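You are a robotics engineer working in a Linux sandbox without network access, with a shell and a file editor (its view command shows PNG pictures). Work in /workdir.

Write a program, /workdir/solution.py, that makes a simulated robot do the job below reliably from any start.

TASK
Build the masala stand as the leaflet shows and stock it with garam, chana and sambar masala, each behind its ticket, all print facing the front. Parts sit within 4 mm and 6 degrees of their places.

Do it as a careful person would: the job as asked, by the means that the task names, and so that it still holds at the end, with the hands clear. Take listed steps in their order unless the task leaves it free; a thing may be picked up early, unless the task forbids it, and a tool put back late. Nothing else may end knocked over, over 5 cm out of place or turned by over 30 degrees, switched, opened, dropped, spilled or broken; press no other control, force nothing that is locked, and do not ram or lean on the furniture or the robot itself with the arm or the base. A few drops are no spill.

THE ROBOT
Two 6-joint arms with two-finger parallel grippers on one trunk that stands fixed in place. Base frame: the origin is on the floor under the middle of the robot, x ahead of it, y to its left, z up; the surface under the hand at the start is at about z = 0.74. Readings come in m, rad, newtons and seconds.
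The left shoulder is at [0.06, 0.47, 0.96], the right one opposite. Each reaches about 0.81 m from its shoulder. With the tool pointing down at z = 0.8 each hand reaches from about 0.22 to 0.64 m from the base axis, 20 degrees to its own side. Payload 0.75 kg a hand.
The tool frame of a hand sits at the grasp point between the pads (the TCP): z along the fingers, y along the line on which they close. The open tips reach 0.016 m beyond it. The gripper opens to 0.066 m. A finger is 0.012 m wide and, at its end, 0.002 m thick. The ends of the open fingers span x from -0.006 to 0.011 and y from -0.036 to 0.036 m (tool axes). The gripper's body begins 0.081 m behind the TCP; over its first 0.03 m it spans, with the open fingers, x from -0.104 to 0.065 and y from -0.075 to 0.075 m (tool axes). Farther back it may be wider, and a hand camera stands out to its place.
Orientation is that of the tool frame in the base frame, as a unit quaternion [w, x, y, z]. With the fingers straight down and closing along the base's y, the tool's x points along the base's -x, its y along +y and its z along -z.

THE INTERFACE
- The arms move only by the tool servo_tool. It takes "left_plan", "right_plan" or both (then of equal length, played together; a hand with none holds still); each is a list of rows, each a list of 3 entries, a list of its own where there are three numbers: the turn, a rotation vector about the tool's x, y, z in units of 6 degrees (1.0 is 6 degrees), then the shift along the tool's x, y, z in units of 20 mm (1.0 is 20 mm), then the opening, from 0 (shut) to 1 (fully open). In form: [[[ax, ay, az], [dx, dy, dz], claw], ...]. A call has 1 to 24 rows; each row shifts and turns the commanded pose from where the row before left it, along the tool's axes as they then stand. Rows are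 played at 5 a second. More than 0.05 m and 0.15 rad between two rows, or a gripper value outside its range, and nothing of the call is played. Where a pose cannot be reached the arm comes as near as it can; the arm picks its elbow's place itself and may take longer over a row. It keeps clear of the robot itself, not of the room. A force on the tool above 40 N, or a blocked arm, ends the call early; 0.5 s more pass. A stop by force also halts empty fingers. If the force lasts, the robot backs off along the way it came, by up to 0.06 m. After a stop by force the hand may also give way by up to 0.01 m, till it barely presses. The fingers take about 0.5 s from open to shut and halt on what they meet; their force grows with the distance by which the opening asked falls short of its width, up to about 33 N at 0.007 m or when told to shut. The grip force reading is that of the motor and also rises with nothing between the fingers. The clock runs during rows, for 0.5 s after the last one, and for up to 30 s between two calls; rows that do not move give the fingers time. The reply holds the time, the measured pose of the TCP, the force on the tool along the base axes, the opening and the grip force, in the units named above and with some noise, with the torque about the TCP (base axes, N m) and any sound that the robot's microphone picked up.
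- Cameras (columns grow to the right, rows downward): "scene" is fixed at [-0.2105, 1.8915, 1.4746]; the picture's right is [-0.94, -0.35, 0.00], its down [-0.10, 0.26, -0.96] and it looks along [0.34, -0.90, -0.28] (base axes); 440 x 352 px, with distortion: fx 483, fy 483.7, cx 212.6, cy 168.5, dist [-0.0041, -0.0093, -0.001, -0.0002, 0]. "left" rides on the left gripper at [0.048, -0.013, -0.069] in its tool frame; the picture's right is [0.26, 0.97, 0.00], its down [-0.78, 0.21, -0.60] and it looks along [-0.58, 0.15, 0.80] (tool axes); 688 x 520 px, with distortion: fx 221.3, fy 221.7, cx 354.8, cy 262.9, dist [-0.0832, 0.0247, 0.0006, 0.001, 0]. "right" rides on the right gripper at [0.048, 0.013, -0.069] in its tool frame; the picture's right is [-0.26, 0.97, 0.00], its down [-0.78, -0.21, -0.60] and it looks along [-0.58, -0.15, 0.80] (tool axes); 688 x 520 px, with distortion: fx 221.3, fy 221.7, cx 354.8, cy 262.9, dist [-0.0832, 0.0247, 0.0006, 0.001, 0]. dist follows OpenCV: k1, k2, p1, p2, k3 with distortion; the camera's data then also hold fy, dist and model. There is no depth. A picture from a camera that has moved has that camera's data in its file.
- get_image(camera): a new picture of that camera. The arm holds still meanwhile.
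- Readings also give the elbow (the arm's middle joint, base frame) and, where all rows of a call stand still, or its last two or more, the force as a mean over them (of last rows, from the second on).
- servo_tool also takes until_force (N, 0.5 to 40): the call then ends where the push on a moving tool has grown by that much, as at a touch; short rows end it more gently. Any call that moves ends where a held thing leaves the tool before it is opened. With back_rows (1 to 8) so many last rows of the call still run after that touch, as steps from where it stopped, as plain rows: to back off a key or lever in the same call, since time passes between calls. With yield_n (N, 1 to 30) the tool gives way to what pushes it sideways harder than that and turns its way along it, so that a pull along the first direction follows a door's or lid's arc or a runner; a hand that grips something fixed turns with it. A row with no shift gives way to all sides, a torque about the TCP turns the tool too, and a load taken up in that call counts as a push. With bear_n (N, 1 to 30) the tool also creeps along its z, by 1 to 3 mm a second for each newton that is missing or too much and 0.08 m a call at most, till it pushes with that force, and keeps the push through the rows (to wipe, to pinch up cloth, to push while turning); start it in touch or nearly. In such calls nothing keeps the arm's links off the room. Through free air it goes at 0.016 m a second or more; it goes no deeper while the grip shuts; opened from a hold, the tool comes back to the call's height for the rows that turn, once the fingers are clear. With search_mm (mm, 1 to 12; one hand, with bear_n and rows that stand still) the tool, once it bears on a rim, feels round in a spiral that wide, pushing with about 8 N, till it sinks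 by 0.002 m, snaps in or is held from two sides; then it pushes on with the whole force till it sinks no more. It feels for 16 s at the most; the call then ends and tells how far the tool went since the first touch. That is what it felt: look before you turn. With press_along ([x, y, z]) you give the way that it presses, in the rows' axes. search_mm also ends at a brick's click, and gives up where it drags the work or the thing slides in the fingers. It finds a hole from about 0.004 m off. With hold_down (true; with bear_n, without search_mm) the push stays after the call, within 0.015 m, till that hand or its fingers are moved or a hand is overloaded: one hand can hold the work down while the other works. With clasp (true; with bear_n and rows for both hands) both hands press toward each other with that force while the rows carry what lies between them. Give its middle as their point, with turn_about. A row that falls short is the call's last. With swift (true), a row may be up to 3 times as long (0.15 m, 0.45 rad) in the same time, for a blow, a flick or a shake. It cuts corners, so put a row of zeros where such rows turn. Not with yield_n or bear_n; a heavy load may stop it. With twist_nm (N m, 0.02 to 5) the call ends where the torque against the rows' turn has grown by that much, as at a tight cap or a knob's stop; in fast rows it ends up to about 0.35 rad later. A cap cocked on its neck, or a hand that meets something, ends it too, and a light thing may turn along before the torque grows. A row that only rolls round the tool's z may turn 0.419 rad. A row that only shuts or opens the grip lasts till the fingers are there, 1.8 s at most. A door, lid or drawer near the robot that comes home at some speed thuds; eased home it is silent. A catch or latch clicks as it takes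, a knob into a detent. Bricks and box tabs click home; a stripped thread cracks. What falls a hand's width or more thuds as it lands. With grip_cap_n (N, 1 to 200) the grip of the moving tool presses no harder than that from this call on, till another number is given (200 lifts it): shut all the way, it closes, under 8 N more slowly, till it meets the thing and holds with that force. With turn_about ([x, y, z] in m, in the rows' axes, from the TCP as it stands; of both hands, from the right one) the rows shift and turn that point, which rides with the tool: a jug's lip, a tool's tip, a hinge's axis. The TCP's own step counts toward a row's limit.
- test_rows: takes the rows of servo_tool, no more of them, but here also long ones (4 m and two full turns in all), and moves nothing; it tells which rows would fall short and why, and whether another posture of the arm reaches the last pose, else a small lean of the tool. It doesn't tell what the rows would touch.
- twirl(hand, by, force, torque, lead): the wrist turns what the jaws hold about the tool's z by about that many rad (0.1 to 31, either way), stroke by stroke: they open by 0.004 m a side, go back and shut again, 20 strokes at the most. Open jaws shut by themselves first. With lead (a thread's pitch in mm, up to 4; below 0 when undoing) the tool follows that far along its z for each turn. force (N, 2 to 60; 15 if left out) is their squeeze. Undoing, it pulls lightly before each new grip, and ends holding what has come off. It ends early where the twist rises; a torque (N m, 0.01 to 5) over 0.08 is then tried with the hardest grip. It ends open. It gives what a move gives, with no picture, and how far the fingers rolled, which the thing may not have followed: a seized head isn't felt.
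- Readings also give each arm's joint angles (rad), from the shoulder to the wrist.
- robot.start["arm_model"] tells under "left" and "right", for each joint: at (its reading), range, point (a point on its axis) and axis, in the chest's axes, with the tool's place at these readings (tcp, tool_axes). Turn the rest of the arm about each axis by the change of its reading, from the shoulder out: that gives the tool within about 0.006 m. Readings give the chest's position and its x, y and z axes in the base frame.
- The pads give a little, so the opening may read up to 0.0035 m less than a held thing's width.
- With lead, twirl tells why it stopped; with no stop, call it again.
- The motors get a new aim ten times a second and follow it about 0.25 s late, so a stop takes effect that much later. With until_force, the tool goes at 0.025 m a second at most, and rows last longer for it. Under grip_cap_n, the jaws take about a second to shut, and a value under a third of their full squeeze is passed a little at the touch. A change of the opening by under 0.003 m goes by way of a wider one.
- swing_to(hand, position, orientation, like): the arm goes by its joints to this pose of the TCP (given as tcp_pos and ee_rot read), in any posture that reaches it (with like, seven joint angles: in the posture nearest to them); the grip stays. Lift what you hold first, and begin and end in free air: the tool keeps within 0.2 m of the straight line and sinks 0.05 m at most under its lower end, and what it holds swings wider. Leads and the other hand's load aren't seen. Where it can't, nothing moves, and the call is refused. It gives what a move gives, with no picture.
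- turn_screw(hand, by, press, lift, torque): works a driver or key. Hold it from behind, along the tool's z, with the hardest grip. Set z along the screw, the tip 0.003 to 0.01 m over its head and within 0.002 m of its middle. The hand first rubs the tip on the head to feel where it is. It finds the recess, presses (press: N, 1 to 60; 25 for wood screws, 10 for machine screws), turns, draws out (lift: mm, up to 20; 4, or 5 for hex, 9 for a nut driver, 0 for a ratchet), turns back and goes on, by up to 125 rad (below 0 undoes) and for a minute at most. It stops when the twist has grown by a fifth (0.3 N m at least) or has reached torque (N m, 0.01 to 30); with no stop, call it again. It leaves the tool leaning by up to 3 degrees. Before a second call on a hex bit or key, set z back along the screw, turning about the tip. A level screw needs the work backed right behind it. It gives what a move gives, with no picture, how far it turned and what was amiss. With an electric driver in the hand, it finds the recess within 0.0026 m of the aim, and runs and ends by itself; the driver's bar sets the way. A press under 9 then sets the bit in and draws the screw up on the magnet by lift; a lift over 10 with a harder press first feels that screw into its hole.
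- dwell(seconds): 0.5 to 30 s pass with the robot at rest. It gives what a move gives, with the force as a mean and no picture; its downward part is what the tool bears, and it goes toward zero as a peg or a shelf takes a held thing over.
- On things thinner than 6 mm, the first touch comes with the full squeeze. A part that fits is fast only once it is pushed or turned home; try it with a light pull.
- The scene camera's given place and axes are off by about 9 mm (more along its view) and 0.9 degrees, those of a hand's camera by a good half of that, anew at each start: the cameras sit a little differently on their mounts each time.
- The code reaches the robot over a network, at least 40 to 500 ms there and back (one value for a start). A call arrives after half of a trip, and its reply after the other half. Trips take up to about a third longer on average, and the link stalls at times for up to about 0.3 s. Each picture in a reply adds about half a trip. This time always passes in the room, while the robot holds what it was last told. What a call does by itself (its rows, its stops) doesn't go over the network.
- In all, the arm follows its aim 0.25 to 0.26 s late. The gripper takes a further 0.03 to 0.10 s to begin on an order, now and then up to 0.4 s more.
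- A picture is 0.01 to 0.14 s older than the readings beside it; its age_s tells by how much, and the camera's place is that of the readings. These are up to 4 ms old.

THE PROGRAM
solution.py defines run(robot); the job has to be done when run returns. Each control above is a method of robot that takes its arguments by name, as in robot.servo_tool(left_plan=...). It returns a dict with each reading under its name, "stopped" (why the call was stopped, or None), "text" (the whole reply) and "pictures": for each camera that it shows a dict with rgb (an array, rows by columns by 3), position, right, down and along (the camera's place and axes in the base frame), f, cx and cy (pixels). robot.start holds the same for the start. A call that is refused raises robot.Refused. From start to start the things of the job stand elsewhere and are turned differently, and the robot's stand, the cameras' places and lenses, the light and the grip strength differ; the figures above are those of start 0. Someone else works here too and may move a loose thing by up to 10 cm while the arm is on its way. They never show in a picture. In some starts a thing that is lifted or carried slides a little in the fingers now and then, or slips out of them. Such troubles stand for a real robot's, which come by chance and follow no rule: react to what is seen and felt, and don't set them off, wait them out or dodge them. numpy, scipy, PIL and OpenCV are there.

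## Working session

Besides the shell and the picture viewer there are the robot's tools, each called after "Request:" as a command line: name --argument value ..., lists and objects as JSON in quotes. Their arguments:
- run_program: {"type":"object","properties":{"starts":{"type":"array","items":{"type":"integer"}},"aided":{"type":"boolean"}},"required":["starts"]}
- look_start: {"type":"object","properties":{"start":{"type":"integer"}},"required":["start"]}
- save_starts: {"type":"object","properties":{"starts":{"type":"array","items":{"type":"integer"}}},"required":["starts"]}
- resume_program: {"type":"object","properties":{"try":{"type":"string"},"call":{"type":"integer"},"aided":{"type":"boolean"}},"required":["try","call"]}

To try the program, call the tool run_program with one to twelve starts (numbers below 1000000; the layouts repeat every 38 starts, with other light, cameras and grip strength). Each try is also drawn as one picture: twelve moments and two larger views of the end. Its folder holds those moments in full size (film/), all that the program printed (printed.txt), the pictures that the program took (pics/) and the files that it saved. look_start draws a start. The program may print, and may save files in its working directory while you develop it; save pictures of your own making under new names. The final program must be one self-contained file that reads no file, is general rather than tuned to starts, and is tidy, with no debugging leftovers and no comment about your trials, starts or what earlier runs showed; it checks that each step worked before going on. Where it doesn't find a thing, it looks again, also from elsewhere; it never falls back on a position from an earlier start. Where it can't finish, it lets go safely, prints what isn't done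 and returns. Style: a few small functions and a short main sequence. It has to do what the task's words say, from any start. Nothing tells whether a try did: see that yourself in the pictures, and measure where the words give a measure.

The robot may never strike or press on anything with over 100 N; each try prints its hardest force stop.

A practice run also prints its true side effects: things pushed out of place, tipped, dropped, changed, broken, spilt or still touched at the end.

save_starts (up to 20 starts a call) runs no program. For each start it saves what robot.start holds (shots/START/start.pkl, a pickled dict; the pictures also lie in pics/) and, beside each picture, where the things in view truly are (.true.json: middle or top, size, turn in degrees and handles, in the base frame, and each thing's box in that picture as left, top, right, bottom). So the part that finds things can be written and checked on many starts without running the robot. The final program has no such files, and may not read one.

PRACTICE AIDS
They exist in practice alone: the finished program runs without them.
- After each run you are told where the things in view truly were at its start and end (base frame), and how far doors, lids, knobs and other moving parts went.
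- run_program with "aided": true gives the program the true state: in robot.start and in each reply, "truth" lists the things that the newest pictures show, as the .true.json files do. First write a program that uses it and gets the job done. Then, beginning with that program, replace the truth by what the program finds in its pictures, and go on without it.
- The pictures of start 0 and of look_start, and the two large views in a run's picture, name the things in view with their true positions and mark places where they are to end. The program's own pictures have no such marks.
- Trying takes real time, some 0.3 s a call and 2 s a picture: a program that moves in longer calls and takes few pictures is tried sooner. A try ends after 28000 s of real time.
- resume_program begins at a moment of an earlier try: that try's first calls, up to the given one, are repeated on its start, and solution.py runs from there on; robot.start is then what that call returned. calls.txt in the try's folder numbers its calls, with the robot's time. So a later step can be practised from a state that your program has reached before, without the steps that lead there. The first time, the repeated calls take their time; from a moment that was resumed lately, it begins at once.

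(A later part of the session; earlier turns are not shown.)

```bash
cd /workdir && cat src/a_*.py src/b_*.py src/c_*.py
```

```text
import collections
import copy
import functools
import itertools

import cv2
import numpy as np
from scipy import ndimage
from scipy.spatial import ConvexHull
from scipy.spatial.distance import cdist
from scipy.spatial.transform import Rotation

MM = 0.001
DEG = np.pi / 180
TABLE = 0.74


class Trouble(Exception):
    """A step could not be done, perhaps because a thing is not where it was thought to be."""

    def __init__(self, text, thing=None):
        super().__init__(text)
        self.thing = thing


class Stuck(Exception):
    """A step could not be done, and starting it over as things stand would not help."""


# ---------------------------------------------------------------- poses

def shift(x=0.0, y=0.0, z=0.0):
    pose = np.eye(4)
    pose[:3, 3] = x, y, z
    return pose


def turn(axis, angle):
    pose = np.eye(4)
    i, j = (axis + 1) % 3, (axis + 2) % 3
    pose[i, i] = pose[j, j] = np.cos(angle)
    pose[j, i] = np.sin(angle)
    pose[i, j] = -pose[j, i]
    return pose


def planar(x, y, yaw, z=TABLE):
    return shift(x, y, z) @ turn(2, yaw)


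def yaw_of(pose):
    return np.arctan2(pose[1, 0], pose[0, 0])


def place_of(pose):
    return np.r_[pose[:2, 3], yaw_of(pose)]


def from_vector(v):
    """The pose given by a shift and a rotation vector."""
    pose = shift(*v[:3])
    pose[:3, :3] = cv2.Rodrigues(np.array(v[3:], float))[0]
    return pose


def to_vector(pose):
    return np.r_[pose[:3, 3], Rotation.from_matrix(pose[:3, :3]).as_rotvec()]


inv = np.linalg.inv


def apply(pose, points):
    return np.asarray(points) @ pose[:3, :3].T + pose[:3, 3]


def twist_map(pose):
    """Turns a small motion in the axes of a pose into one in the room's axes."""
    rot = pose[:3, :3]
    return np.block([[rot, np.cross(pose[:3, 3], rot, axis=0)], [np.zeros((3, 3)), rot]])


def between(start, end, step=0.02, angle=0.1):
    """Poses along the straight way from start to end, without the start."""
    move = to_vector(inv(start) @ end)
    count = int(max(np.linalg.norm(move[:3]) / step, np.linalg.norm(move[3:]) / angle)) + 1
    return [start @ from_vector(move * (i + 1) / count) for i in range(count)]


def aim(x, y, z, heading=0, tilt=0, spin=0):
    """A tool pose: fingers down, then tilted toward the heading (degrees)."""
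    return planar(x, y, heading * DEG, z) @ turn(1, (180 - tilt) * DEG) @ turn(2, spin * DEG)


# ---------------------------------------------------------------- shapes

class Shape:
    """A solid made of convex pieces."""

    def __init__(self, *pieces):
        self.pieces = pieces
        self.corners = np.concatenate(pieces)
        self.low, self.high = self.corners.min(0), self.corners.max(0)
        self.planes = [np.unique(ConvexHull(piece).equations.round(6) + 0.0, axis=0) for piece in pieces]
        most = max(map(len, self.planes))
        self.faces = np.array([np.resize(planes, (most, 4)) for planes in self.planes], np.float32)

    @property
    def middle(self):
        return (self.low + self.high) / 2

    def edges(self):
        """Points along the outer edges, and the way that the edge runs at each."""
        points, ways = [], []
        for k, (piece, planes) in enumerate(zip(self.pieces, self.planes)):
            on = np.abs(piece @ planes[:, :3].T + planes[:, 3]) < 0.01 * MM
            for i, j in zip(*np.nonzero(np.triu(on.astype(int) @ on.T >= 2, 1))):
                way = piece[j] - piece[i]
                count = int(np.linalg.norm(way) / EDGE_STEP) + 1
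                along = piece[i] + np.outer((np.arange(count) + 0.5) / count, way)
                along = along[(np.delete(self.gaps(along), k, axis=1) > 0.1 * MM).all(1)]
                points += list(along)
                ways += [way / np.linalg.norm(way)] * len(along)
        return np.array(points), np.array(ways)

    def gaps(self, points):
        """How far each point lies outside each piece."""
        return (self.faces[..., :3] @ points.T + self.faces[..., 3:]).max(1).T

    def hides(self, eye, points):
        """Which of the points the solid hides from the eye."""
        if not len(points) or (np.maximum(eye, points.max(0)) < self.low).any() or (np.minimum(eye, points.min(0)) > self.high).any():
            return np.zeros(len(points), bool)
        rays = (points - eye).astype(np.float32)
        outside = (self.faces @ np.append(eye, 1).astype(np.float32))[..., None] + 1e-5
        rate = self.faces[..., :3] @ rays.T + 1e-12
        meet = -outside / rate
        enter = np.where(rate < 0, meet, 0).max(1).clip(0)
        leave = np.where(rate > 0, meet, 1).min(1)
        return (enter < np.minimum(leave, 1 - 0.4 * MM / np.linalg.norm(rays, axis=1))).any(0)


def span(shape, grasp):
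    """How wide a part is between the pads."""
    return (shape.high - shape.low)[np.abs(grasp[:3, 1]).argmax()]


def block(xs, ys, zs):
    """The corners of a block, from its extents in mm."""
    return np.array(list(itertools.product(xs, ys, zs)), float) * MM


def brick(width, depth, height, x=0, y=0, z=0):
    return block((x - width / 2, x + width / 2), (y - depth / 2, y + depth / 2), (z, z + height))


def prism(ys, *outline):
    """The corners of a plate, from its outline in x and z, in mm."""
    return np.array([(x, y, z) for x, z in outline for y in ys]) * MM


def base_pieces():
    """The stepped base: x to the right as seen from its front, y to its back."""
    rims = [(-90, -31, 30), (-31, 27, 55), (27, 97.6, 80)]
    trays = [(-90, -76, 30), (-76, -31, 22), (-31, -18, 55), (-18, 27, 47), (27, 40, 80), (40, 84, 72), (84, 97.6, 80)]
    slots = [(-90, -85, 30), (-85, 87, 12), (87, 97.6, 80)]
    cuts = [-160] + [x + side for x in SLOTS for side in (-3.4, 3.4)] + [160]
    profiles = [rims] + [slots, trays] * 3 + [slots, rims]
    pieces = [block(xs, (y0, y1), (0, top)) for xs, steps in zip(zip(cuts, cuts[1:]), profiles) for y0, y1, top in steps]
    pieces += [block(xs, (97.6, 112.4), (0, 80)) for xs in ((-160, -122.4), (-107.6, 107.6), (122.4, 160))]
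    return pieces + [block((-160, 160), (112.4, 122), (0, 80)), block((-160, 160), (-122, -90), (0, 16))]


def rail_pieces():
    cuts = [-156] + [x + side for x in LANES.values() for side in (-30.8, 30.8)] + [156]
    bars = [block((-156, 156), ys, (0, 20)) for ys in ((-12, -2.5), (2.5, 12))]
    return bars + [block(xs, (-2.5, 2.5), (0, top)) for xs, top in zip(zip(cuts, cuts[1:]), itertools.cycle((20, 8)))]


EDGE_STEP = 2.5 * MM
SLOTS = (-138, -46, 46, 138)
LANES = {"garam": -92, "chana": 0, "sambar": 92}
BASE = Shape(*base_pieces())
DIVIDER = Shape(prism((-3, 3), (-85, 0), (85, 0), (85, 112), (59, 112), (-75, 60), (-85, 50)))
RAIL = Shape(*rail_pieces())
TICKET = Shape(brick(60, 4, 42))
BOX = Shape(brick(80, 38, 110))
POST = Shape(np.r_[brick(14, 14, 180, z=2.5), brick(9, 9, 185)])
SIGN = Shape(brick(306, 24, 70))
DIVIDER_RACK, TICKET_RACK, POST_RACK = Shape(brick(140, 190, 22)), Shape(brick(85, 110, 20)), Shape(brick(55, 100, 40))
TABLE_TOP = Shape(brick(680, 1250, 1, z=-1))
DECK = Shape(brick(400, 1220, 70, x=-20, z=30), *[brick(200, 200, 140, x=60, y=y, z=100) for y in (-470, 470)])
LEAFLET = Shape(prism((-210, 210), (0, 0), (111, 275), (150, 0)))


class Thing:
    """Something in the room, perhaps riding on a carrier. Its origin is the middle of its underside."""

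    def __init__(self, name, shape, pose, carrier=None):
        self.name, self.shape, self.carrier, self.local = name, shape, carrier, pose
        self.homes = []

    @property
    def pose(self):
        return self.carrier.pose @ self.local if self.carrier else self.local

    @property
    def pivot(self):
        """The frame in which it would slide and turn: that of the pads if a hand holds it, else a level one."""
        return self.grasp @ PAD if isinstance(self.carrier, Arm) else inv(self.pose) @ shift(*self.pose[:3, 3])

    def put(self, pose, carrier):
        self.carrier, self.local = carrier, inv(carrier.pose) @ pose if carrier else pose

    @property
    def grasp(self):
        """While it is held: the tool's pose on it."""
        return inv(self.local)

    @property
    def lowest(self):
        return self.carrier.lowest if isinstance(self.carrier, Thing) else self

    def rides(self, other):
        return self is other or isinstance(self.carrier, Thing) and self.carrier.rides(other)

    def group(self, things):
        """Itself and those of the things that ride on it."""
        return [self] + [other for other in things if other.rides(self) and other is not self]


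# ---------------------------------------------------------------- arms

JOINT_LOW = np.array([-3.0, -1.75, 0.38, -3.0, 0.12, -3.0])
JOINT_HIGH = np.array([3.0, 1.2, 3.0, 3.0, 2.13, 3.0])
JOINT_SPARE = np.array([0.1, 0.08, 0.2, 0.12, 0.1, 0.12])
UPPER_ARM, ELBOW_BEND = np.hypot(0.06, 0.3), np.arctan2(0.06, 0.3)
FOREARM, HAND = 0.3, 0.2
# What the readings miss: joint zeros, shoulder place, flex of shoulder, elbow and wrist, camera mount.
ERROR_SPREAD = np.r_[[0.05] * 6, 0.004, 0.004, 0.002, 0.0005, 0.001, 0.003, [0.001] * 3, [0.002] * 3]


def weight_torques(q):
    """Roughly what the arm's own weight puts on each joint."""
    q = q.T
    rise = q[1] + q[2]
    wrist = 0.7 * (np.cos(rise) * np.cos(q[3]) * np.sin(q[4]) + np.sin(rise) * np.cos(q[4]))
    elbow = 3.7 * np.sin(rise) + wrist
    pitch = 0.7 * (np.cos(rise) * np.sin(q[4]) + np.sin(rise) * np.cos(q[3]) * np.cos(q[4]))
    return np.array([0 * rise, elbow + 6.2 * np.sin(q[1] + ELBOW_BEND), elbow, 0 * rise, pitch, 0 * rise]).T


class Arm:
    """The geometry of one arm, as its motors read it and as it truly is."""

    def __init__(self, name, side):
        self.name, self.side = name, side
        self.shoulder = np.array([0.06, 0.47 * side, 0.96])
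        self.given_mount = turn(2, -15 * side * DEG) @ shift(0.0493, 0, -0.0693) @ turn(1, -36.6 * DEG) @ turn(2, 90 * DEG)
        self.mount = self.given_mount
        self.errors = np.zeros(len(ERROR_SPREAD))
        self.white = np.ones(3, np.float32)

    def links(self, q):
        """Poses of the elbow, the wrist and the tool."""
        elbow = shift(*self.shoulder) @ turn(2, q[0]) @ turn(1, q[1]) @ shift(0.06, 0, 0.3)
        wrist = elbow @ turn(1, q[2]) @ shift(z=FOREARM)
        return elbow, wrist, wrist @ turn(2, q[3]) @ turn(1, q[4]) @ turn(2, q[5]) @ shift(z=HAND)

    def forward(self, q):
        return self.links(q)[2]

    def backward(self, pose):
        """The joint angles for one or many tool poses; out of reach, those of the stretched arm."""
        x, y, z = (pose[..., :3, 3] - HAND * pose[..., :3, 2] - self.shoulder).T
        cosine = (x * x + y * y + z * z - UPPER_ARM ** 2 - FOREARM ** 2) / (2 * UPPER_ARM * FOREARM)
        bend = np.arccos(np.clip(cosine, -1, 1))
        lift = np.arctan2(np.hypot(x, y), z) - np.arctan2(FOREARM * np.sin(bend), UPPER_ARM + FOREARM * np.cos(bend))
        waist = np.arctan2(y, x)
        cw, sw, cf, sf = np.cos(waist), np.sin(waist), np.cos(lift + bend), np.sin(lift + bend)
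        forearm = np.array([[cw * cf, sw * cf, -sf], [-sw, cw, 0 * sw], [cw * sf, sw * sf, cf]])
        m = np.einsum("ik...,jk...->ij...", forearm, pose[..., :3, :3].T)
        return np.array([waist, lift - ELBOW_BEND, bend + ELBOW_BEND, np.arctan2(m[1, 2], m[0, 2]),
                         np.arccos(np.clip(m[2, 2], -1, 1)), np.arctan2(m[2, 1], -m[2, 0])]).T

    def joint_errors(self, q, errors):
        return errors[:6] + np.array([0, errors[9], errors[10], 0, errors[11], 0]) * weight_torques(q)

    def true_pose(self, q, errors=None):
        errors = self.errors if errors is None else errors
        return shift(*errors[6:9]) @ self.forward(q + self.joint_errors(q, errors))

    def camera_pose(self, q, errors=None):
        errors = self.errors if errors is None else errors
        return self.true_pose(q, errors) @ self.mount @ from_vector(errors[12:])

    def solve(self, pose):
        """The joint readings at which the tool truly has this pose."""
        q = self.backward(shift(*-self.errors[6:9]) @ pose)
        return q - self.joint_errors(q - self.joint_errors(q, self.errors), self.errors)

    def strain(self, poses, spare=1.0):
        """How awkward each tool pose is for the arm; endless where the joints would have too little to spare."""
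        q = self.solve(poses)
        room = np.minimum(q - JOINT_LOW, JOINT_HIGH - q) - spare * JOINT_SPARE
        return np.where(room > 0, np.exp(-np.abs(room) / 0.2), np.inf).sum(-1)

    def strain_along(self, poses, spare=1.0):
        """The worst strain along a way of tool poses; endless where the wrist would have to flip between them."""
        poses = np.array(poses)
        jump = np.abs(np.diff(self.solve(poses), axis=0)).max((0, -1))
        return np.where(jump < 1.5, self.strain(poses, spare).max(0), np.inf)
```

```bash
cd /workdir && cat src/d_*.py src/e_*.py src/f_find.py
```

```text
# ---------------------------------------------------------------- pictures

# One finger, in mm from the middle of its pad: straight edges of its outline, and points around it.
FINGER_EDGES = np.array([[(-4.2, 0.8, 9.2), (-24.9, 6.5, -49.0)], [(8.8, 4.0, 10.5), (18.0, 24.3, -35.8)],
                         [(0.4, 0.1, 14.9), (5.6, 0.2, 15.2)], [(-19.2, 7.9, -66.7), (-19.2, 7.9, -76.9)]]) * MM
FINGER_PARTS = np.array([
    [(-2, -1, 17), (7, -1, 17), (10, 5, 12), (-26, 5, -49), (-21, 7, -79), (20, 26, -34), (31, 6, -52), (18, 7, -79)],
    [(31, 6, -52), (31, 21, -51), (25, 32, -44), (17, 33, -34), (21, 6, -29), (18, 31, -79), (18, 7, -79), (-21, 7, -79)]]) * MM


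# Ranges of hue, saturation and brightness, all against the colour of the wall.
COLOURS = {"maroon": [(-15, 12), (0.2, 0.57), (0.2, 0.9)], "wood": [(22, 39), (0.25, 0.72), (0.2, 1.1)],
           "cream": [(45, 230), (0.02, 0.3), (0.9, 2)], "garam": [(-10, 15), (0.55, 1), (0.3, 2)],
           "chana": [(35, 60), (0.5, 1), (0.4, 2)], "sambar": [(105, 155), (0.3, 1), (0.15, 2)],
           "other": [(170, 300), (0.35, 1), (0.3, 2)], "table": [(-60, 300), (0, 0.22), (0.12, 0.68)]}


def both_fingers(points, width):
    points = points + (0, width / 2, 0)
    return np.stack([points, points * (1, -1, 1)])


@functools.cache
def finger_shape(width_mm):
    return Shape(*both_fingers(FINGER_PARTS, width_mm * MM).reshape(4, -1, 3))


class View:
    """A picture from a hand's camera, and where it was taken."""

    def __init__(self, arm, picture, width):
        self.arm, self.rgb, self.width = arm, picture["rgb"], width
        self.lens = [picture[key] for key in ("f", "fy", "cx", "cy", "dist")]
        given = shift(*picture["position"])
        given[:3, :3] = np.c_[picture["right"], picture["down"], picture["along"]]
        self.q = arm.backward(from_vector(to_vector(given)) @ inv(arm.given_mount))
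        self.drift, self.slack = np.eye(4), np.zeros(6)
        self.free = np.zeros(self.rgb.shape[:2], np.uint8)
        self.free[4:-80, 4:-4] = 1
        for finger in apply(inv(arm.mount), both_fingers(FINGER_PARTS, width)).reshape(4, -1, 3):
            outline = cv2.convexHull(self.pixels(finger).clip(-4000, 4000).astype(np.int32))
            cv2.fillConvexPoly(self.free, outline, 0)
        self.place()

    def place(self):
        self.camera = self.drift @ self.arm.camera_pose(self.q) @ from_vector(self.slack)

    def pixels(self, points):
        """Where points, given in the camera's axes, show in the picture."""
        fx, fy, cx, cy, (k1, k2, p1, p2, k3) = self.lens
        depth = np.maximum(points[..., 2], 0.002)
        x, y = points[..., 0] / depth, points[..., 1] / depth
        r = np.minimum(x * x + y * y, 6)
        bulge = 1 + r * (k1 + r * (k2 + r * k3))
        return np.stack([fx * (x * bulge + 2 * p1 * x * y + p2 * (r + 2 * x * x)) + cx,
                         fy * (y * bulge + 2 * p2 * x * y + p1 * (r + 2 * y * y)) + cy], -1)

    def project(self, points):
        return self.pixels(apply(inv(self.camera), points))

    def shows(self, pixels):
        return sample(self.free, pixels, cv2.INTER_NEAREST) > 0

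    def visible(self, points, things):
        """Which of the points are neither behind a finger nor behind one of the things."""
        pixels, eye = self.project(points), self.camera[:3, 3]
        seen = ((pixels > 4) & (pixels < np.subtract(self.free.shape[::-1], (5, 80)))).all(1)
        fingers = Thing("fingers", finger_shape(round(self.width / MM)), self.camera @ inv(self.arm.mount))
        for thing in [fingers] + [thing for thing in things if thing.name != self.arm.name]:
            back = inv(thing.pose)
            seen[seen] = ~thing.shape.hides(apply(back, eye), apply(back, points[seen]))
        return seen

    def find_edges(self, pixels, normals, radius):
        """How far along each normal the likeliest edge lies, and whether there is one."""
        steps = np.arange(-radius - 1, radius + 1.1, 0.5)
        line = pixels[:, None] + steps[:, None] * normals[:, None]
        aside = (normals[:, ::-1] * (1, -1))[:, None]
        profile = (sample(self.smooth, line + aside) + sample(self.smooth, line - aside)) / 2
        slope = np.linalg.norm(profile[:, 2:] - profile[:, :-2], axis=2)
        before, here, after = slope[:, :-2], slope[:, 1:-1], slope[:, 2:]
        peaks = (here >= before) & (here > after) & (here > 3)
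        merit = peaks * np.sqrt(np.minimum(here, 25)) * np.exp(-(steps[2:-2] / radius) ** 2)
        best = np.arange(len(merit)), merit.argmax(1)
        fine = 0.25 * (before - after)[best] / np.minimum((before - 2 * here + after)[best], -1e-6)
        return steps[2:-2][best[1]] + fine.clip(-0.25, 0.25), peaks.any(1)

    def edge_rates(self, points, ways):
        """For edge points: how a small motion moves each across its edge, its pixel, and the edge's normal there."""
        pixels = self.project(points)
        rates = np.stack([self.project(points + 1e-5 * e) - pixels for e in np.eye(3)], -1) / 1e-5
        along = (rates @ ways[..., None])[..., 0]
        normals = along[:, ::-1] * (-1, 1) / (np.linalg.norm(along, axis=1, keepdims=True) + 1e-9)
        pull = (normals[:, None] @ rates)[:, 0]
        return np.c_[pull, np.cross(points, pull)], pixels, normals

    def match(self, points, ways, radius):
        rows, pixels, normals = self.edge_rates(points, ways)
        return (rows, *self.find_edges(pixels, normals, radius))

    @property
    @functools.lru_cache(10)
    def smooth(self):
        return cv2.GaussianBlur(16 * np.sqrt(self.rgb + np.float32(8)), (0, 0), 0.6)

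    def colour_masks(self):
        hsv = cv2.cvtColor(cv2.GaussianBlur(self.rgb, (0, 0), 0.7) / self.arm.white, cv2.COLOR_RGB2HSV)
        hsv[..., 0] = (hsv[..., 0] + 60) % 360 - 60
        return {colour: np.packbits(cv2.inRange(hsv, *np.float32(ranges).T), axis=1) for colour, ranges in COLOURS.items()}

    def coloured(self, colour):
        return np.float32(np.unpackbits(self.colour_masks[colour], axis=1, count=self.rgb.shape[1]))

    @property
    @functools.lru_cache(10)
    def edge_distance(self):
        """For each of eight directions, how far each pixel is from an edge that runs that way, in quarter pixels."""
        dx, dy = (cv2.Sobel(self.smooth, cv2.CV_32F, *order) for order in ((1, 0), (0, 1)))
        edges = cv2.Canny(dx.astype(np.int16), dy.astype(np.int16), 14, 28, L2gradient=True) > 0
        way = np.arctan2(-2 * (dx * dy).sum(2), (dy * dy - dx * dx).sum(2)) / (2 * np.pi) * 8
        maps = [cv2.distanceTransform(np.uint8(~edges | (np.abs((way - k + 4) % 8 - 4) > 0.9)), cv2.DIST_L2, 3) for k in range(8)]
        return np.uint8(np.minimum(maps, 15) * 4 + 0.5)

    def edge_points(self, thing, scene, spacing=5):
        """The visible edge points of a thing, thinned out to about this spacing in pixels."""
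        points, ways = apply(thing.pose, thing.shape.edges[0]), thing.shape.edges[1] @ thing.pose[:3, :3].T
        rays = points - self.camera[:3, 3]
        seen_length = np.linalg.norm(np.cross(rays, ways), axis=1) / (rays ** 2).sum(1) * EDGE_STEP * self.lens[0]
        keep = np.flatnonzero(np.diff(np.cumsum(seen_length) // spacing, prepend=-1))
        keep = keep[self.visible(points[keep], {thing, *scene})]
        return points[keep], ways[keep]


def sample(image, pixels, how=cv2.INTER_LINEAR):
    grid = pixels.astype(np.float32).reshape(-1, pixels.shape[-2], 2)
    if pixels.ndim == 2 and len(pixels) > 30000:
        return np.concatenate([sample(image, part, how) for part in np.array_split(pixels, 2)])
    return cv2.remap(image, grid, None, how).reshape(pixels.shape[:-1] + image.shape[2:])


def fit_mount(arm, views):
    """Finds where the camera truly sits on the hand, from the fingers' outline against the wall."""
    parts = [np.linspace(0, 1, n)[:, None] for n in (30, 30, 4, 8)]
    line = np.concatenate([a + s * (b - a) for (a, b), s in zip(FINGER_EDGES, parts)])
    ways = both_fingers(np.concatenate([(b - a) + 0 * s for (a, b), s in zip(FINGER_EDGES, parts)]), 0).reshape(-1, 3)
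    inner_side = np.outer((1, -1), np.repeat((1, 0, 0, 1), [len(s) for s in parts])).ravel()
    outlines = [both_fingers(line, view.width).reshape(-1, 3) for view in views]
    grid = np.array(list(itertools.product(np.arange(-21, 22, 1.5) * MM, repeat=3)))
    cost = 0
    for view, outline in zip(views, outlines):
        grey = cv2.GaussianBlur(view.rgb.max(2), (0, 0), 1)
        dark = grey < 0.45 * np.percentile(grey, 85)
        distance = np.maximum(ndimage.distance_transform_edt(dark), ndimage.distance_transform_edt(~dark))
        nearness = np.float32(12 - distance.clip(0, 12))
        cost += sum(sample(nearness, view.pixels(apply(inv(arm.given_mount), point - grid))) for point in outline[::3])
    mount = shift(*grid[cost.argmax()]) @ arm.given_mount
    prior = np.diag(np.r_[[0.01] * 3, [0.006] * 3] ** -2)
    for radius in (8, 6, 4, 3, 2, 2, 2):
        matrix, target = prior.copy(), prior @ to_vector(inv(mount) @ arm.given_mount)
        for view, outline in zip(views, outlines):
            view.camera = mount
            rows, offsets, found = view.match(outline, ways, radius)
            rows, open_to_view = -rows @ twist_map(mount), inner_side * mount[1, 3] < view.width / 2 + 0.007
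            weights = found * open_to_view / (1 + (3 * offsets / radius) ** 2)
            matrix += rows.T * weights @ rows
            target += rows.T * weights @ offsets
        mount = mount @ from_vector(np.linalg.solve(matrix, target))
    return mount, np.mean((found & (np.abs(offsets) < 1))[open_to_view])


# ---------------------------------------------------------------- fitting shapes to pictures

def spread(along, height, tip, yaw):
    """How far something may be off, in mm and degrees, along and about its own axes."""
    return np.array([along * MM, along * MM, height * MM, tip * DEG, tip * DEG, yaw * DEG]) + 1e-7


FIXED, STEADY, ON_TABLE = spread(0, 0, 0, 0), spread(0.4, 0.4, 0.07, 0.07), spread(10, 0, 0, 10)
IN_RACK, LOOSE = spread(0.5, 0.1, 0.7, 0.5), spread(3, 3, 3, 3)


def camera_rates(view):
    """How the view's camera moves with each of its arm's errors."""
    arm = view.arm
    back = inv(arm.camera_pose(view.q))
    steps = np.eye(len(arm.errors)) * 1e-6
    return np.array([to_vector(arm.camera_pose(view.q, arm.errors + step) @ back) for step in steps]).T / 1e-6


def adjust(views, spreads, scene=(), radii=(4, 3, 2, 1.5), slack=STEADY, arms=()):
    """Moves things, cameras and the errors of the named arms until the edges agree with the pictures.

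    spreads names the things to fit. Returns for each, at each of its visible edge points, whether an edge is there."""
    things, scene = list(spreads), {*spreads, *scene}
    widths = [*spreads.values()] + [slack] * len(views) + [ERROR_SPREAD] * len(arms)
    scale = np.concatenate(widths)
    column = dict(zip([*things, *views, *arms], np.split(np.arange(len(scale)), np.cumsum([len(w) for w in widths]))))
    state = np.concatenate([np.zeros(6 * len(things))] + [view.slack for view in views] + [arm.errors for arm in arms])
    present = {view.arm: view for view in views if view.q is view.arm.q}

    def motion(item):
        """How a thing or a view's camera moves with the unknowns."""
        rates, item = np.zeros((6, len(scale))), present.get(item, item)
        if item in column:
            rates[:, column[item]] = twist_map(item.camera if item in views else item.pose @ item.pivot)
        if item in views and item.arm in arms:
            rates[:, column[item.arm]] = camera_rates(item)
        return rates + motion(item.carrier) if isinstance(item, Thing) else rates

    for radius in radii:
        terms, hits = [], {thing: [] for thing in things}
        for view in views:
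            own = motion(view)
            for thing in things:
                points, ways = view.edge_points(thing, scene)
                if len(points):
                    rows, offsets, found = view.match(points, ways, radius)
                    hits[thing] += list(found & (np.abs(offsets) < 0.8))
                    terms.append((motion(thing) - own, rows[found], offsets[found]))
        step = np.zeros(len(scale))
        for softness in (radius, radius / 2, radius / 4):
            matrix, target = np.diag(scale ** -2), -state * scale ** -2
            for rates, rows, offsets in terms:
                weighted = rows.T / (1 + ((offsets - rows @ (rates @ step)) / softness) ** 2)
                matrix += rates.T @ (weighted @ rows) @ rates
                target += rates.T @ (weighted @ offsets)
            step = scale * np.linalg.solve(matrix * np.outer(scale, scale), scale * target)
        state = state + step
        for thing in things:
            thing.local = thing.local @ thing.pivot @ from_vector(step[column[thing]]) @ inv(thing.pivot)
        for arm in arms:
            arm.errors = state[column[arm]]
        for view in views:
            view.slack = state[column[view]]
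            view.place()
        for arm, view in present.items():
            arm.drift = view.camera @ inv(arm.camera_pose(view.q))
    return hits


def share(hits):
    return sum(hits) / (len(hits) + 5)


def scan(thing, views, scene, reach, step, turns, tolerance):
    """Slides and turns a thing, with what rides on it, over the table or in the grip; returns its best pose at each turn, best first."""
    start, results = thing.pose, []
    plane = start @ thing.pivot @ turn(0, np.pi / 2 * isinstance(thing.carrier, Arm))
    line = np.arange(-reach, reach + step / 2, step)
    moves = np.array([(x, y, 0) for x in line for y in line]) @ plane[:3, :3].T
    group = thing.group(scene)
    for angle in turns:
        thing.put(plane @ turn(2, angle) @ inv(plane) @ start, thing.carrier)
        total, count = np.zeros(len(moves)), 10
        for view, member in itertools.product(views, group):
            points, ways = view.edge_points(member, {*scene, *group}, spacing=10)
            if len(points):
                along = view.project(points + 1e-4 * ways) - view.project(points)
                way = np.round(np.arctan2(along[:, 1], along[:, 0]) / np.pi * 8).astype(int) % 8
                u, v = np.moveaxis(view.project(points + moves[:, None]).round().astype(int), -1, 0)
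                u, v = u.clip(0, view.free.shape[1] - 1), v.clip(0, view.free.shape[0] - 1)
                near = 1 - np.minimum(view.edge_distance[way, v, u] / np.float32(4 * tolerance), 1)
                total += np.where(view.free[v, u], near, 0.25).sum(1)
                count += len(points)
        results.append((total.max() / count, shift(*moves[total.argmax()]) @ thing.pose))
    thing.put(start, thing.carrier)
    return [pose for _, pose in sorted(results, key=lambda result: -result[0])]


def best_fit(thing, views, scene, trials):
    """Fits a thing from each trial (pose, spread, head start) with the cameras held, and keeps the best; returns its share."""
    fits = []
    for pose, freedom, bonus in trials:
        thing.put(pose, thing.carrier)
        hits = adjust(views, dict.fromkeys(thing.group(scene), FIXED) | {thing: freedom}, scene, (4, 3, 2, 1.5), FIXED)
        fit = share(sum(hits.values(), []))
        fits.append((fit + bonus, fit, thing.local))
    _, fit, thing.local = max(fits, key=lambda option: option[0])
    return fit


def lock_on(base, view, turns):
    """Finds the base near its pose in a view whose camera may be far off; returns how well, and where it shows."""
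    best = 0, base.pose
    for pose in scan(base, [view], [], 0.048, 0.004, turns, 7)[:6]:
        trial = Thing(base.name, base.shape, pose)
        hits = adjust([view], {trial: spread(20, 15, 3, 6)}, [], (8, 7, 6, 5, 4, 3, 2, 2), FIXED)[trial]
        if share(hits) > best[0] and len(hits) > 150:
            best = share(hits), trial.pose
    return best


# ---------------------------------------------------------------- finding things

CELL = 0.003
GRID_X, GRID_Y = np.arange(0.12, 1.0, CELL), np.arange(-0.95, 0.95, CELL)
# For each kind: its shape, its colour, and the height at which a cut through it shows that colour from all sides.
KINDS = {"base": (BASE, "maroon", 0.05), "sign": (SIGN, "maroon", 0.07), "rail": (RAIL, "cream", 0.02),
         "divider rack": (DIVIDER_RACK, "wood", 0.022), "ticket rack": (TICKET_RACK, "wood", 0.02),
         "post rack": (POST_RACK, "wood", 0.04), **{colour: (BOX, colour, 0.11) for colour in (*LANES, "other")}}
RACKED = {"divider rack": ("divider", DIVIDER, [planar(x * MM, 0, 90 * DEG, 0.006) for x in (-54, -18, 18, 54)]),
          "ticket rack": ("ticket", TICKET, [shift(0, y * MM, 0.006) for y in (-40, 0, 40)]),
          "post rack": ("post", POST, [shift(0, y * MM, 0.006) for y in (-25, 25)])}
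# Points that are printed on a thing's front, plain points to compare them with, and the change of colour that tells print.
PRINTS = {BOX: (block(range(-30, 31, 6), [-19], (100, 103, 106)), block((-36, -32, 32, 36), [-19], (76, 82, 88)), (4, 0, 6)),
          TICKET: (block(range(-12, 13, 3), [-2], (20, 24, 28)), block((-26, -23, 23, 26), [-2], (20, 25, 30)), (0, 0, 12)),
          SIGN: (block(range(-120, 121, 20), [-12], (15, 55)), block(range(-120, 121, 20), [0], [70]), (0, 4, -4))}


def on_chart(points):
    """Where points lie on a map of the table, as column and row."""
    return (points[..., 1::-1] - (GRID_Y[0], GRID_X[0])) / CELL


def votes(views, colour, height, scene=()):
    """A map of the level at this height: the share of the views in which each cell has the colour."""
    cells = np.stack(np.meshgrid(GRID_X, GRID_Y, [TABLE + height], indexing="ij"), -1)[:, :, 0]
    yes, seen = np.zeros((2, *cells.shape[:2]), np.float32)
    for view in views:
        rays = cells - view.camera[:3, 3]
        steep = (-rays[..., 2] / np.linalg.norm(rays, axis=2) - 0.35).clip(0)
        pixels = view.project(cells)
        weight = steep * view.shows(pixels)
        yes += weight * sample(view.coloured(colour), pixels)
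        seen += weight
    for thing in scene:
        if thing.pose[2, 3] + thing.shape.high[2] > TABLE + height - 0.03:
            outline = on_chart(apply(thing.pose, thing.shape.corners))
            cv2.fillConvexPoly(yes, cv2.convexHull(outline.round().astype(np.int32)), 0)
    return yes / (seen + 0.03)


def candidates(views, kind, scene, count):
    """Poses at which a patch of the kind's colour and size lies, likeliest first."""
    shape, colour, height = KINDS[kind]
    chart = cv2.morphologyEx(votes(views, colour, height, scene), cv2.MORPH_CLOSE, np.ones((7, 7) if kind in RACKED else (5, 5)))
    half = shape.high[:2]
    line = np.arange(-(size := int((np.hypot(*half) + 0.012) / CELL)), size + 1) * CELL
    score = way = np.zeros_like(chart)
    for angle in np.arange(0, 180, 3 if half[0] > 0.1 else 6) * DEG:
        local = np.stack(np.meshgrid(line, line, indexing="ij"), -1) @ turn(2, angle)[:2, :2]
        outside = (np.abs(local) - half).max(2)
        inner, ring = outside < 0, (outside > 0.003) & (outside < 0.012)
        match = cv2.filter2D(chart, -1, np.float32(inner / inner.sum() - 0.6 * ring / ring.sum()))
        score, way = np.maximum(score, match), np.where(match > score, angle, way)
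    for _ in range(count):
        i, j = np.unravel_index(score.argmax(), score.shape)
        if score[i, j] < 0.2:
            return
        yield planar(GRID_X[i], GRID_Y[j], way[i, j])
        score[np.hypot(GRID_X[:, None] - GRID_X[i], GRID_Y - GRID_Y[j]) < 0.035] = 0


def pin_down(thing, views, scene, reach, turns):
    """Settles a thing, with what rides on it, from a rough pose; returns how well it fits the pictures."""
    views = sorted(views, key=lambda view: -len(view.edge_points(thing, [])[0]))[:5]
    thing.put(scan(thing, views, scene, reach, 0.0015, np.array(turns) * DEG, 4)[0], thing.carrier)
    hits = adjust(views, dict.fromkeys(thing.group(scene), FIXED) | {thing: ON_TABLE}, scene, (3, 2, 2, 1.5))
    return np.mean([share(hit) for member, hit in hits.items() if member is thing or len(hit) > 25])


def tint(thing, views, scene, colour):
    """How much of the rim of a thing's top shows this colour."""
    points = apply(thing.pose, block((-0.8, -0.4, 0, 0.4, 0.8), (-0.7, 0.7), (1,)) / MM * thing.shape.high)
    hits = [sample(view.coloured(colour), view.project(points))[view.visible(points, scene)] for view in views]
    return np.concatenate(hits + [[0]]).mean()


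def confirm(thing, views, scene, wide):
    """Settles a thing near its rough pose; returns how well it fits, or 0 unless the pictures and the other things bear it out."""
    reach, sway = (0.033, 33) if wide else (0.012, 6)
    turns = [a + b for a in ((0, 180) if thing.shape is DIVIDER_RACK else (0,)) for b in range(-sway, sway + 1, 3)]
    fit = pin_down(thing, views, scene, reach, turns)
    overlap = -Obstacles([other for other in scene if not other.rides(thing)]).gap([(thing.shape, thing.pose)])
    return fit * (fit > 0.6 and overlap < 0.002 and tint(thing, views, scene, KINDS[thing.name][1]) > 0.15)


def discover(views, kind, scene, wanted, wide):
    """Adds to the scene up to so many things of a kind that the views show."""
    for pose in candidates(views, kind, scene, wanted + 2):
        group = [Thing(kind, KINDS[kind][0], pose)]
        if kind in RACKED:
            name, shape, seats = RACKED[kind]
            group += [Thing(name, shape, seat, group[0]) for seat in seats]
        if confirm(group[0], views, scene + group, wide):
            scene += group
            wanted -= 1
            if not wanted:
                return


def relocate(thing, views, scene):
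    """Finds a thing that has been moved over the table, taking it to be turned as little as can be."""
    old = thing.pose
    found = [pose for pose in candidates(views, thing.name, [other for other in scene if not other.rides(thing)], 4)
             if np.linalg.norm(pose[:2, 3] - old[:2, 3]) < 0.25]
    for wide in (False, True):
        fits = [(0, old)]
        for pose in [old] + found:
            thing.local = pose @ turn(2, np.pi * (pose[:3, 0] @ old[:3, 0] < 0))
            fits.append((confirm(thing, views, scene, wide), thing.local))
        fit, thing.local = max(fits, key=lambda option: option[0])
        if fit:
            return True
    return False


def faces(thing, views, scene):
    """For each sight of a broad face: how plainly it shows (below zero for the back), and its colours where print would be and beside."""
    marked, plain, _ = PRINTS[thing.shape]
    for view, side in itertools.product(views, (1, -1)):
        pose = thing.pose @ turn(2, (1 - side) * np.pi / 2)
        ray = view.camera[:3, 3] - apply(pose, marked.mean(0))
        if -ray @ pose[:3, 1] > 0.15 * np.linalg.norm(ray):
            groups = [points[view.visible(points, scene)] for points in (apply(pose, marked), apply(pose, plain))]
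            if min(map(len, groups)) > 3:
                colours = [sample(view.rgb, view.project(points)).mean(0) / view.arm.white for points in groups]
                yield -side * ray @ pose[:3, 1] / (ray @ ray), *[colour / colour.max() for colour in colours]


def facing(thing, views, scene):
    """Above zero as far as the views show print on the thing's front, below as far as on its back."""
    change = PRINTS[thing.shape][2]
    return sum(weight * np.clip((marked - plain) @ change - 1, -1, 1) for weight, marked, plain in faces(thing, views, scene))


def greenness(thing, views, scene):
    red, green, _ = sum(abs(weight) * plain for weight, _, plain in faces(thing, views, scene))
    return green / red


def find_table(views, scene):
    corners = np.concatenate([apply(thing.pose, thing.shape.corners) for thing in scene])
    table = Thing("table", TABLE_TOP, planar(corners[:, 0].min() + 0.32, (corners[:, 1].min() + corners[:, 1].max()) / 2, 0))
    table.local = scan(table, views, scene, 0.12, 0.004, np.arange(-2, 3) * DEG, 5)[0]
    adjust(views, {table: ON_TABLE}, scene, (6, 4, 3, 2))
    return table
```

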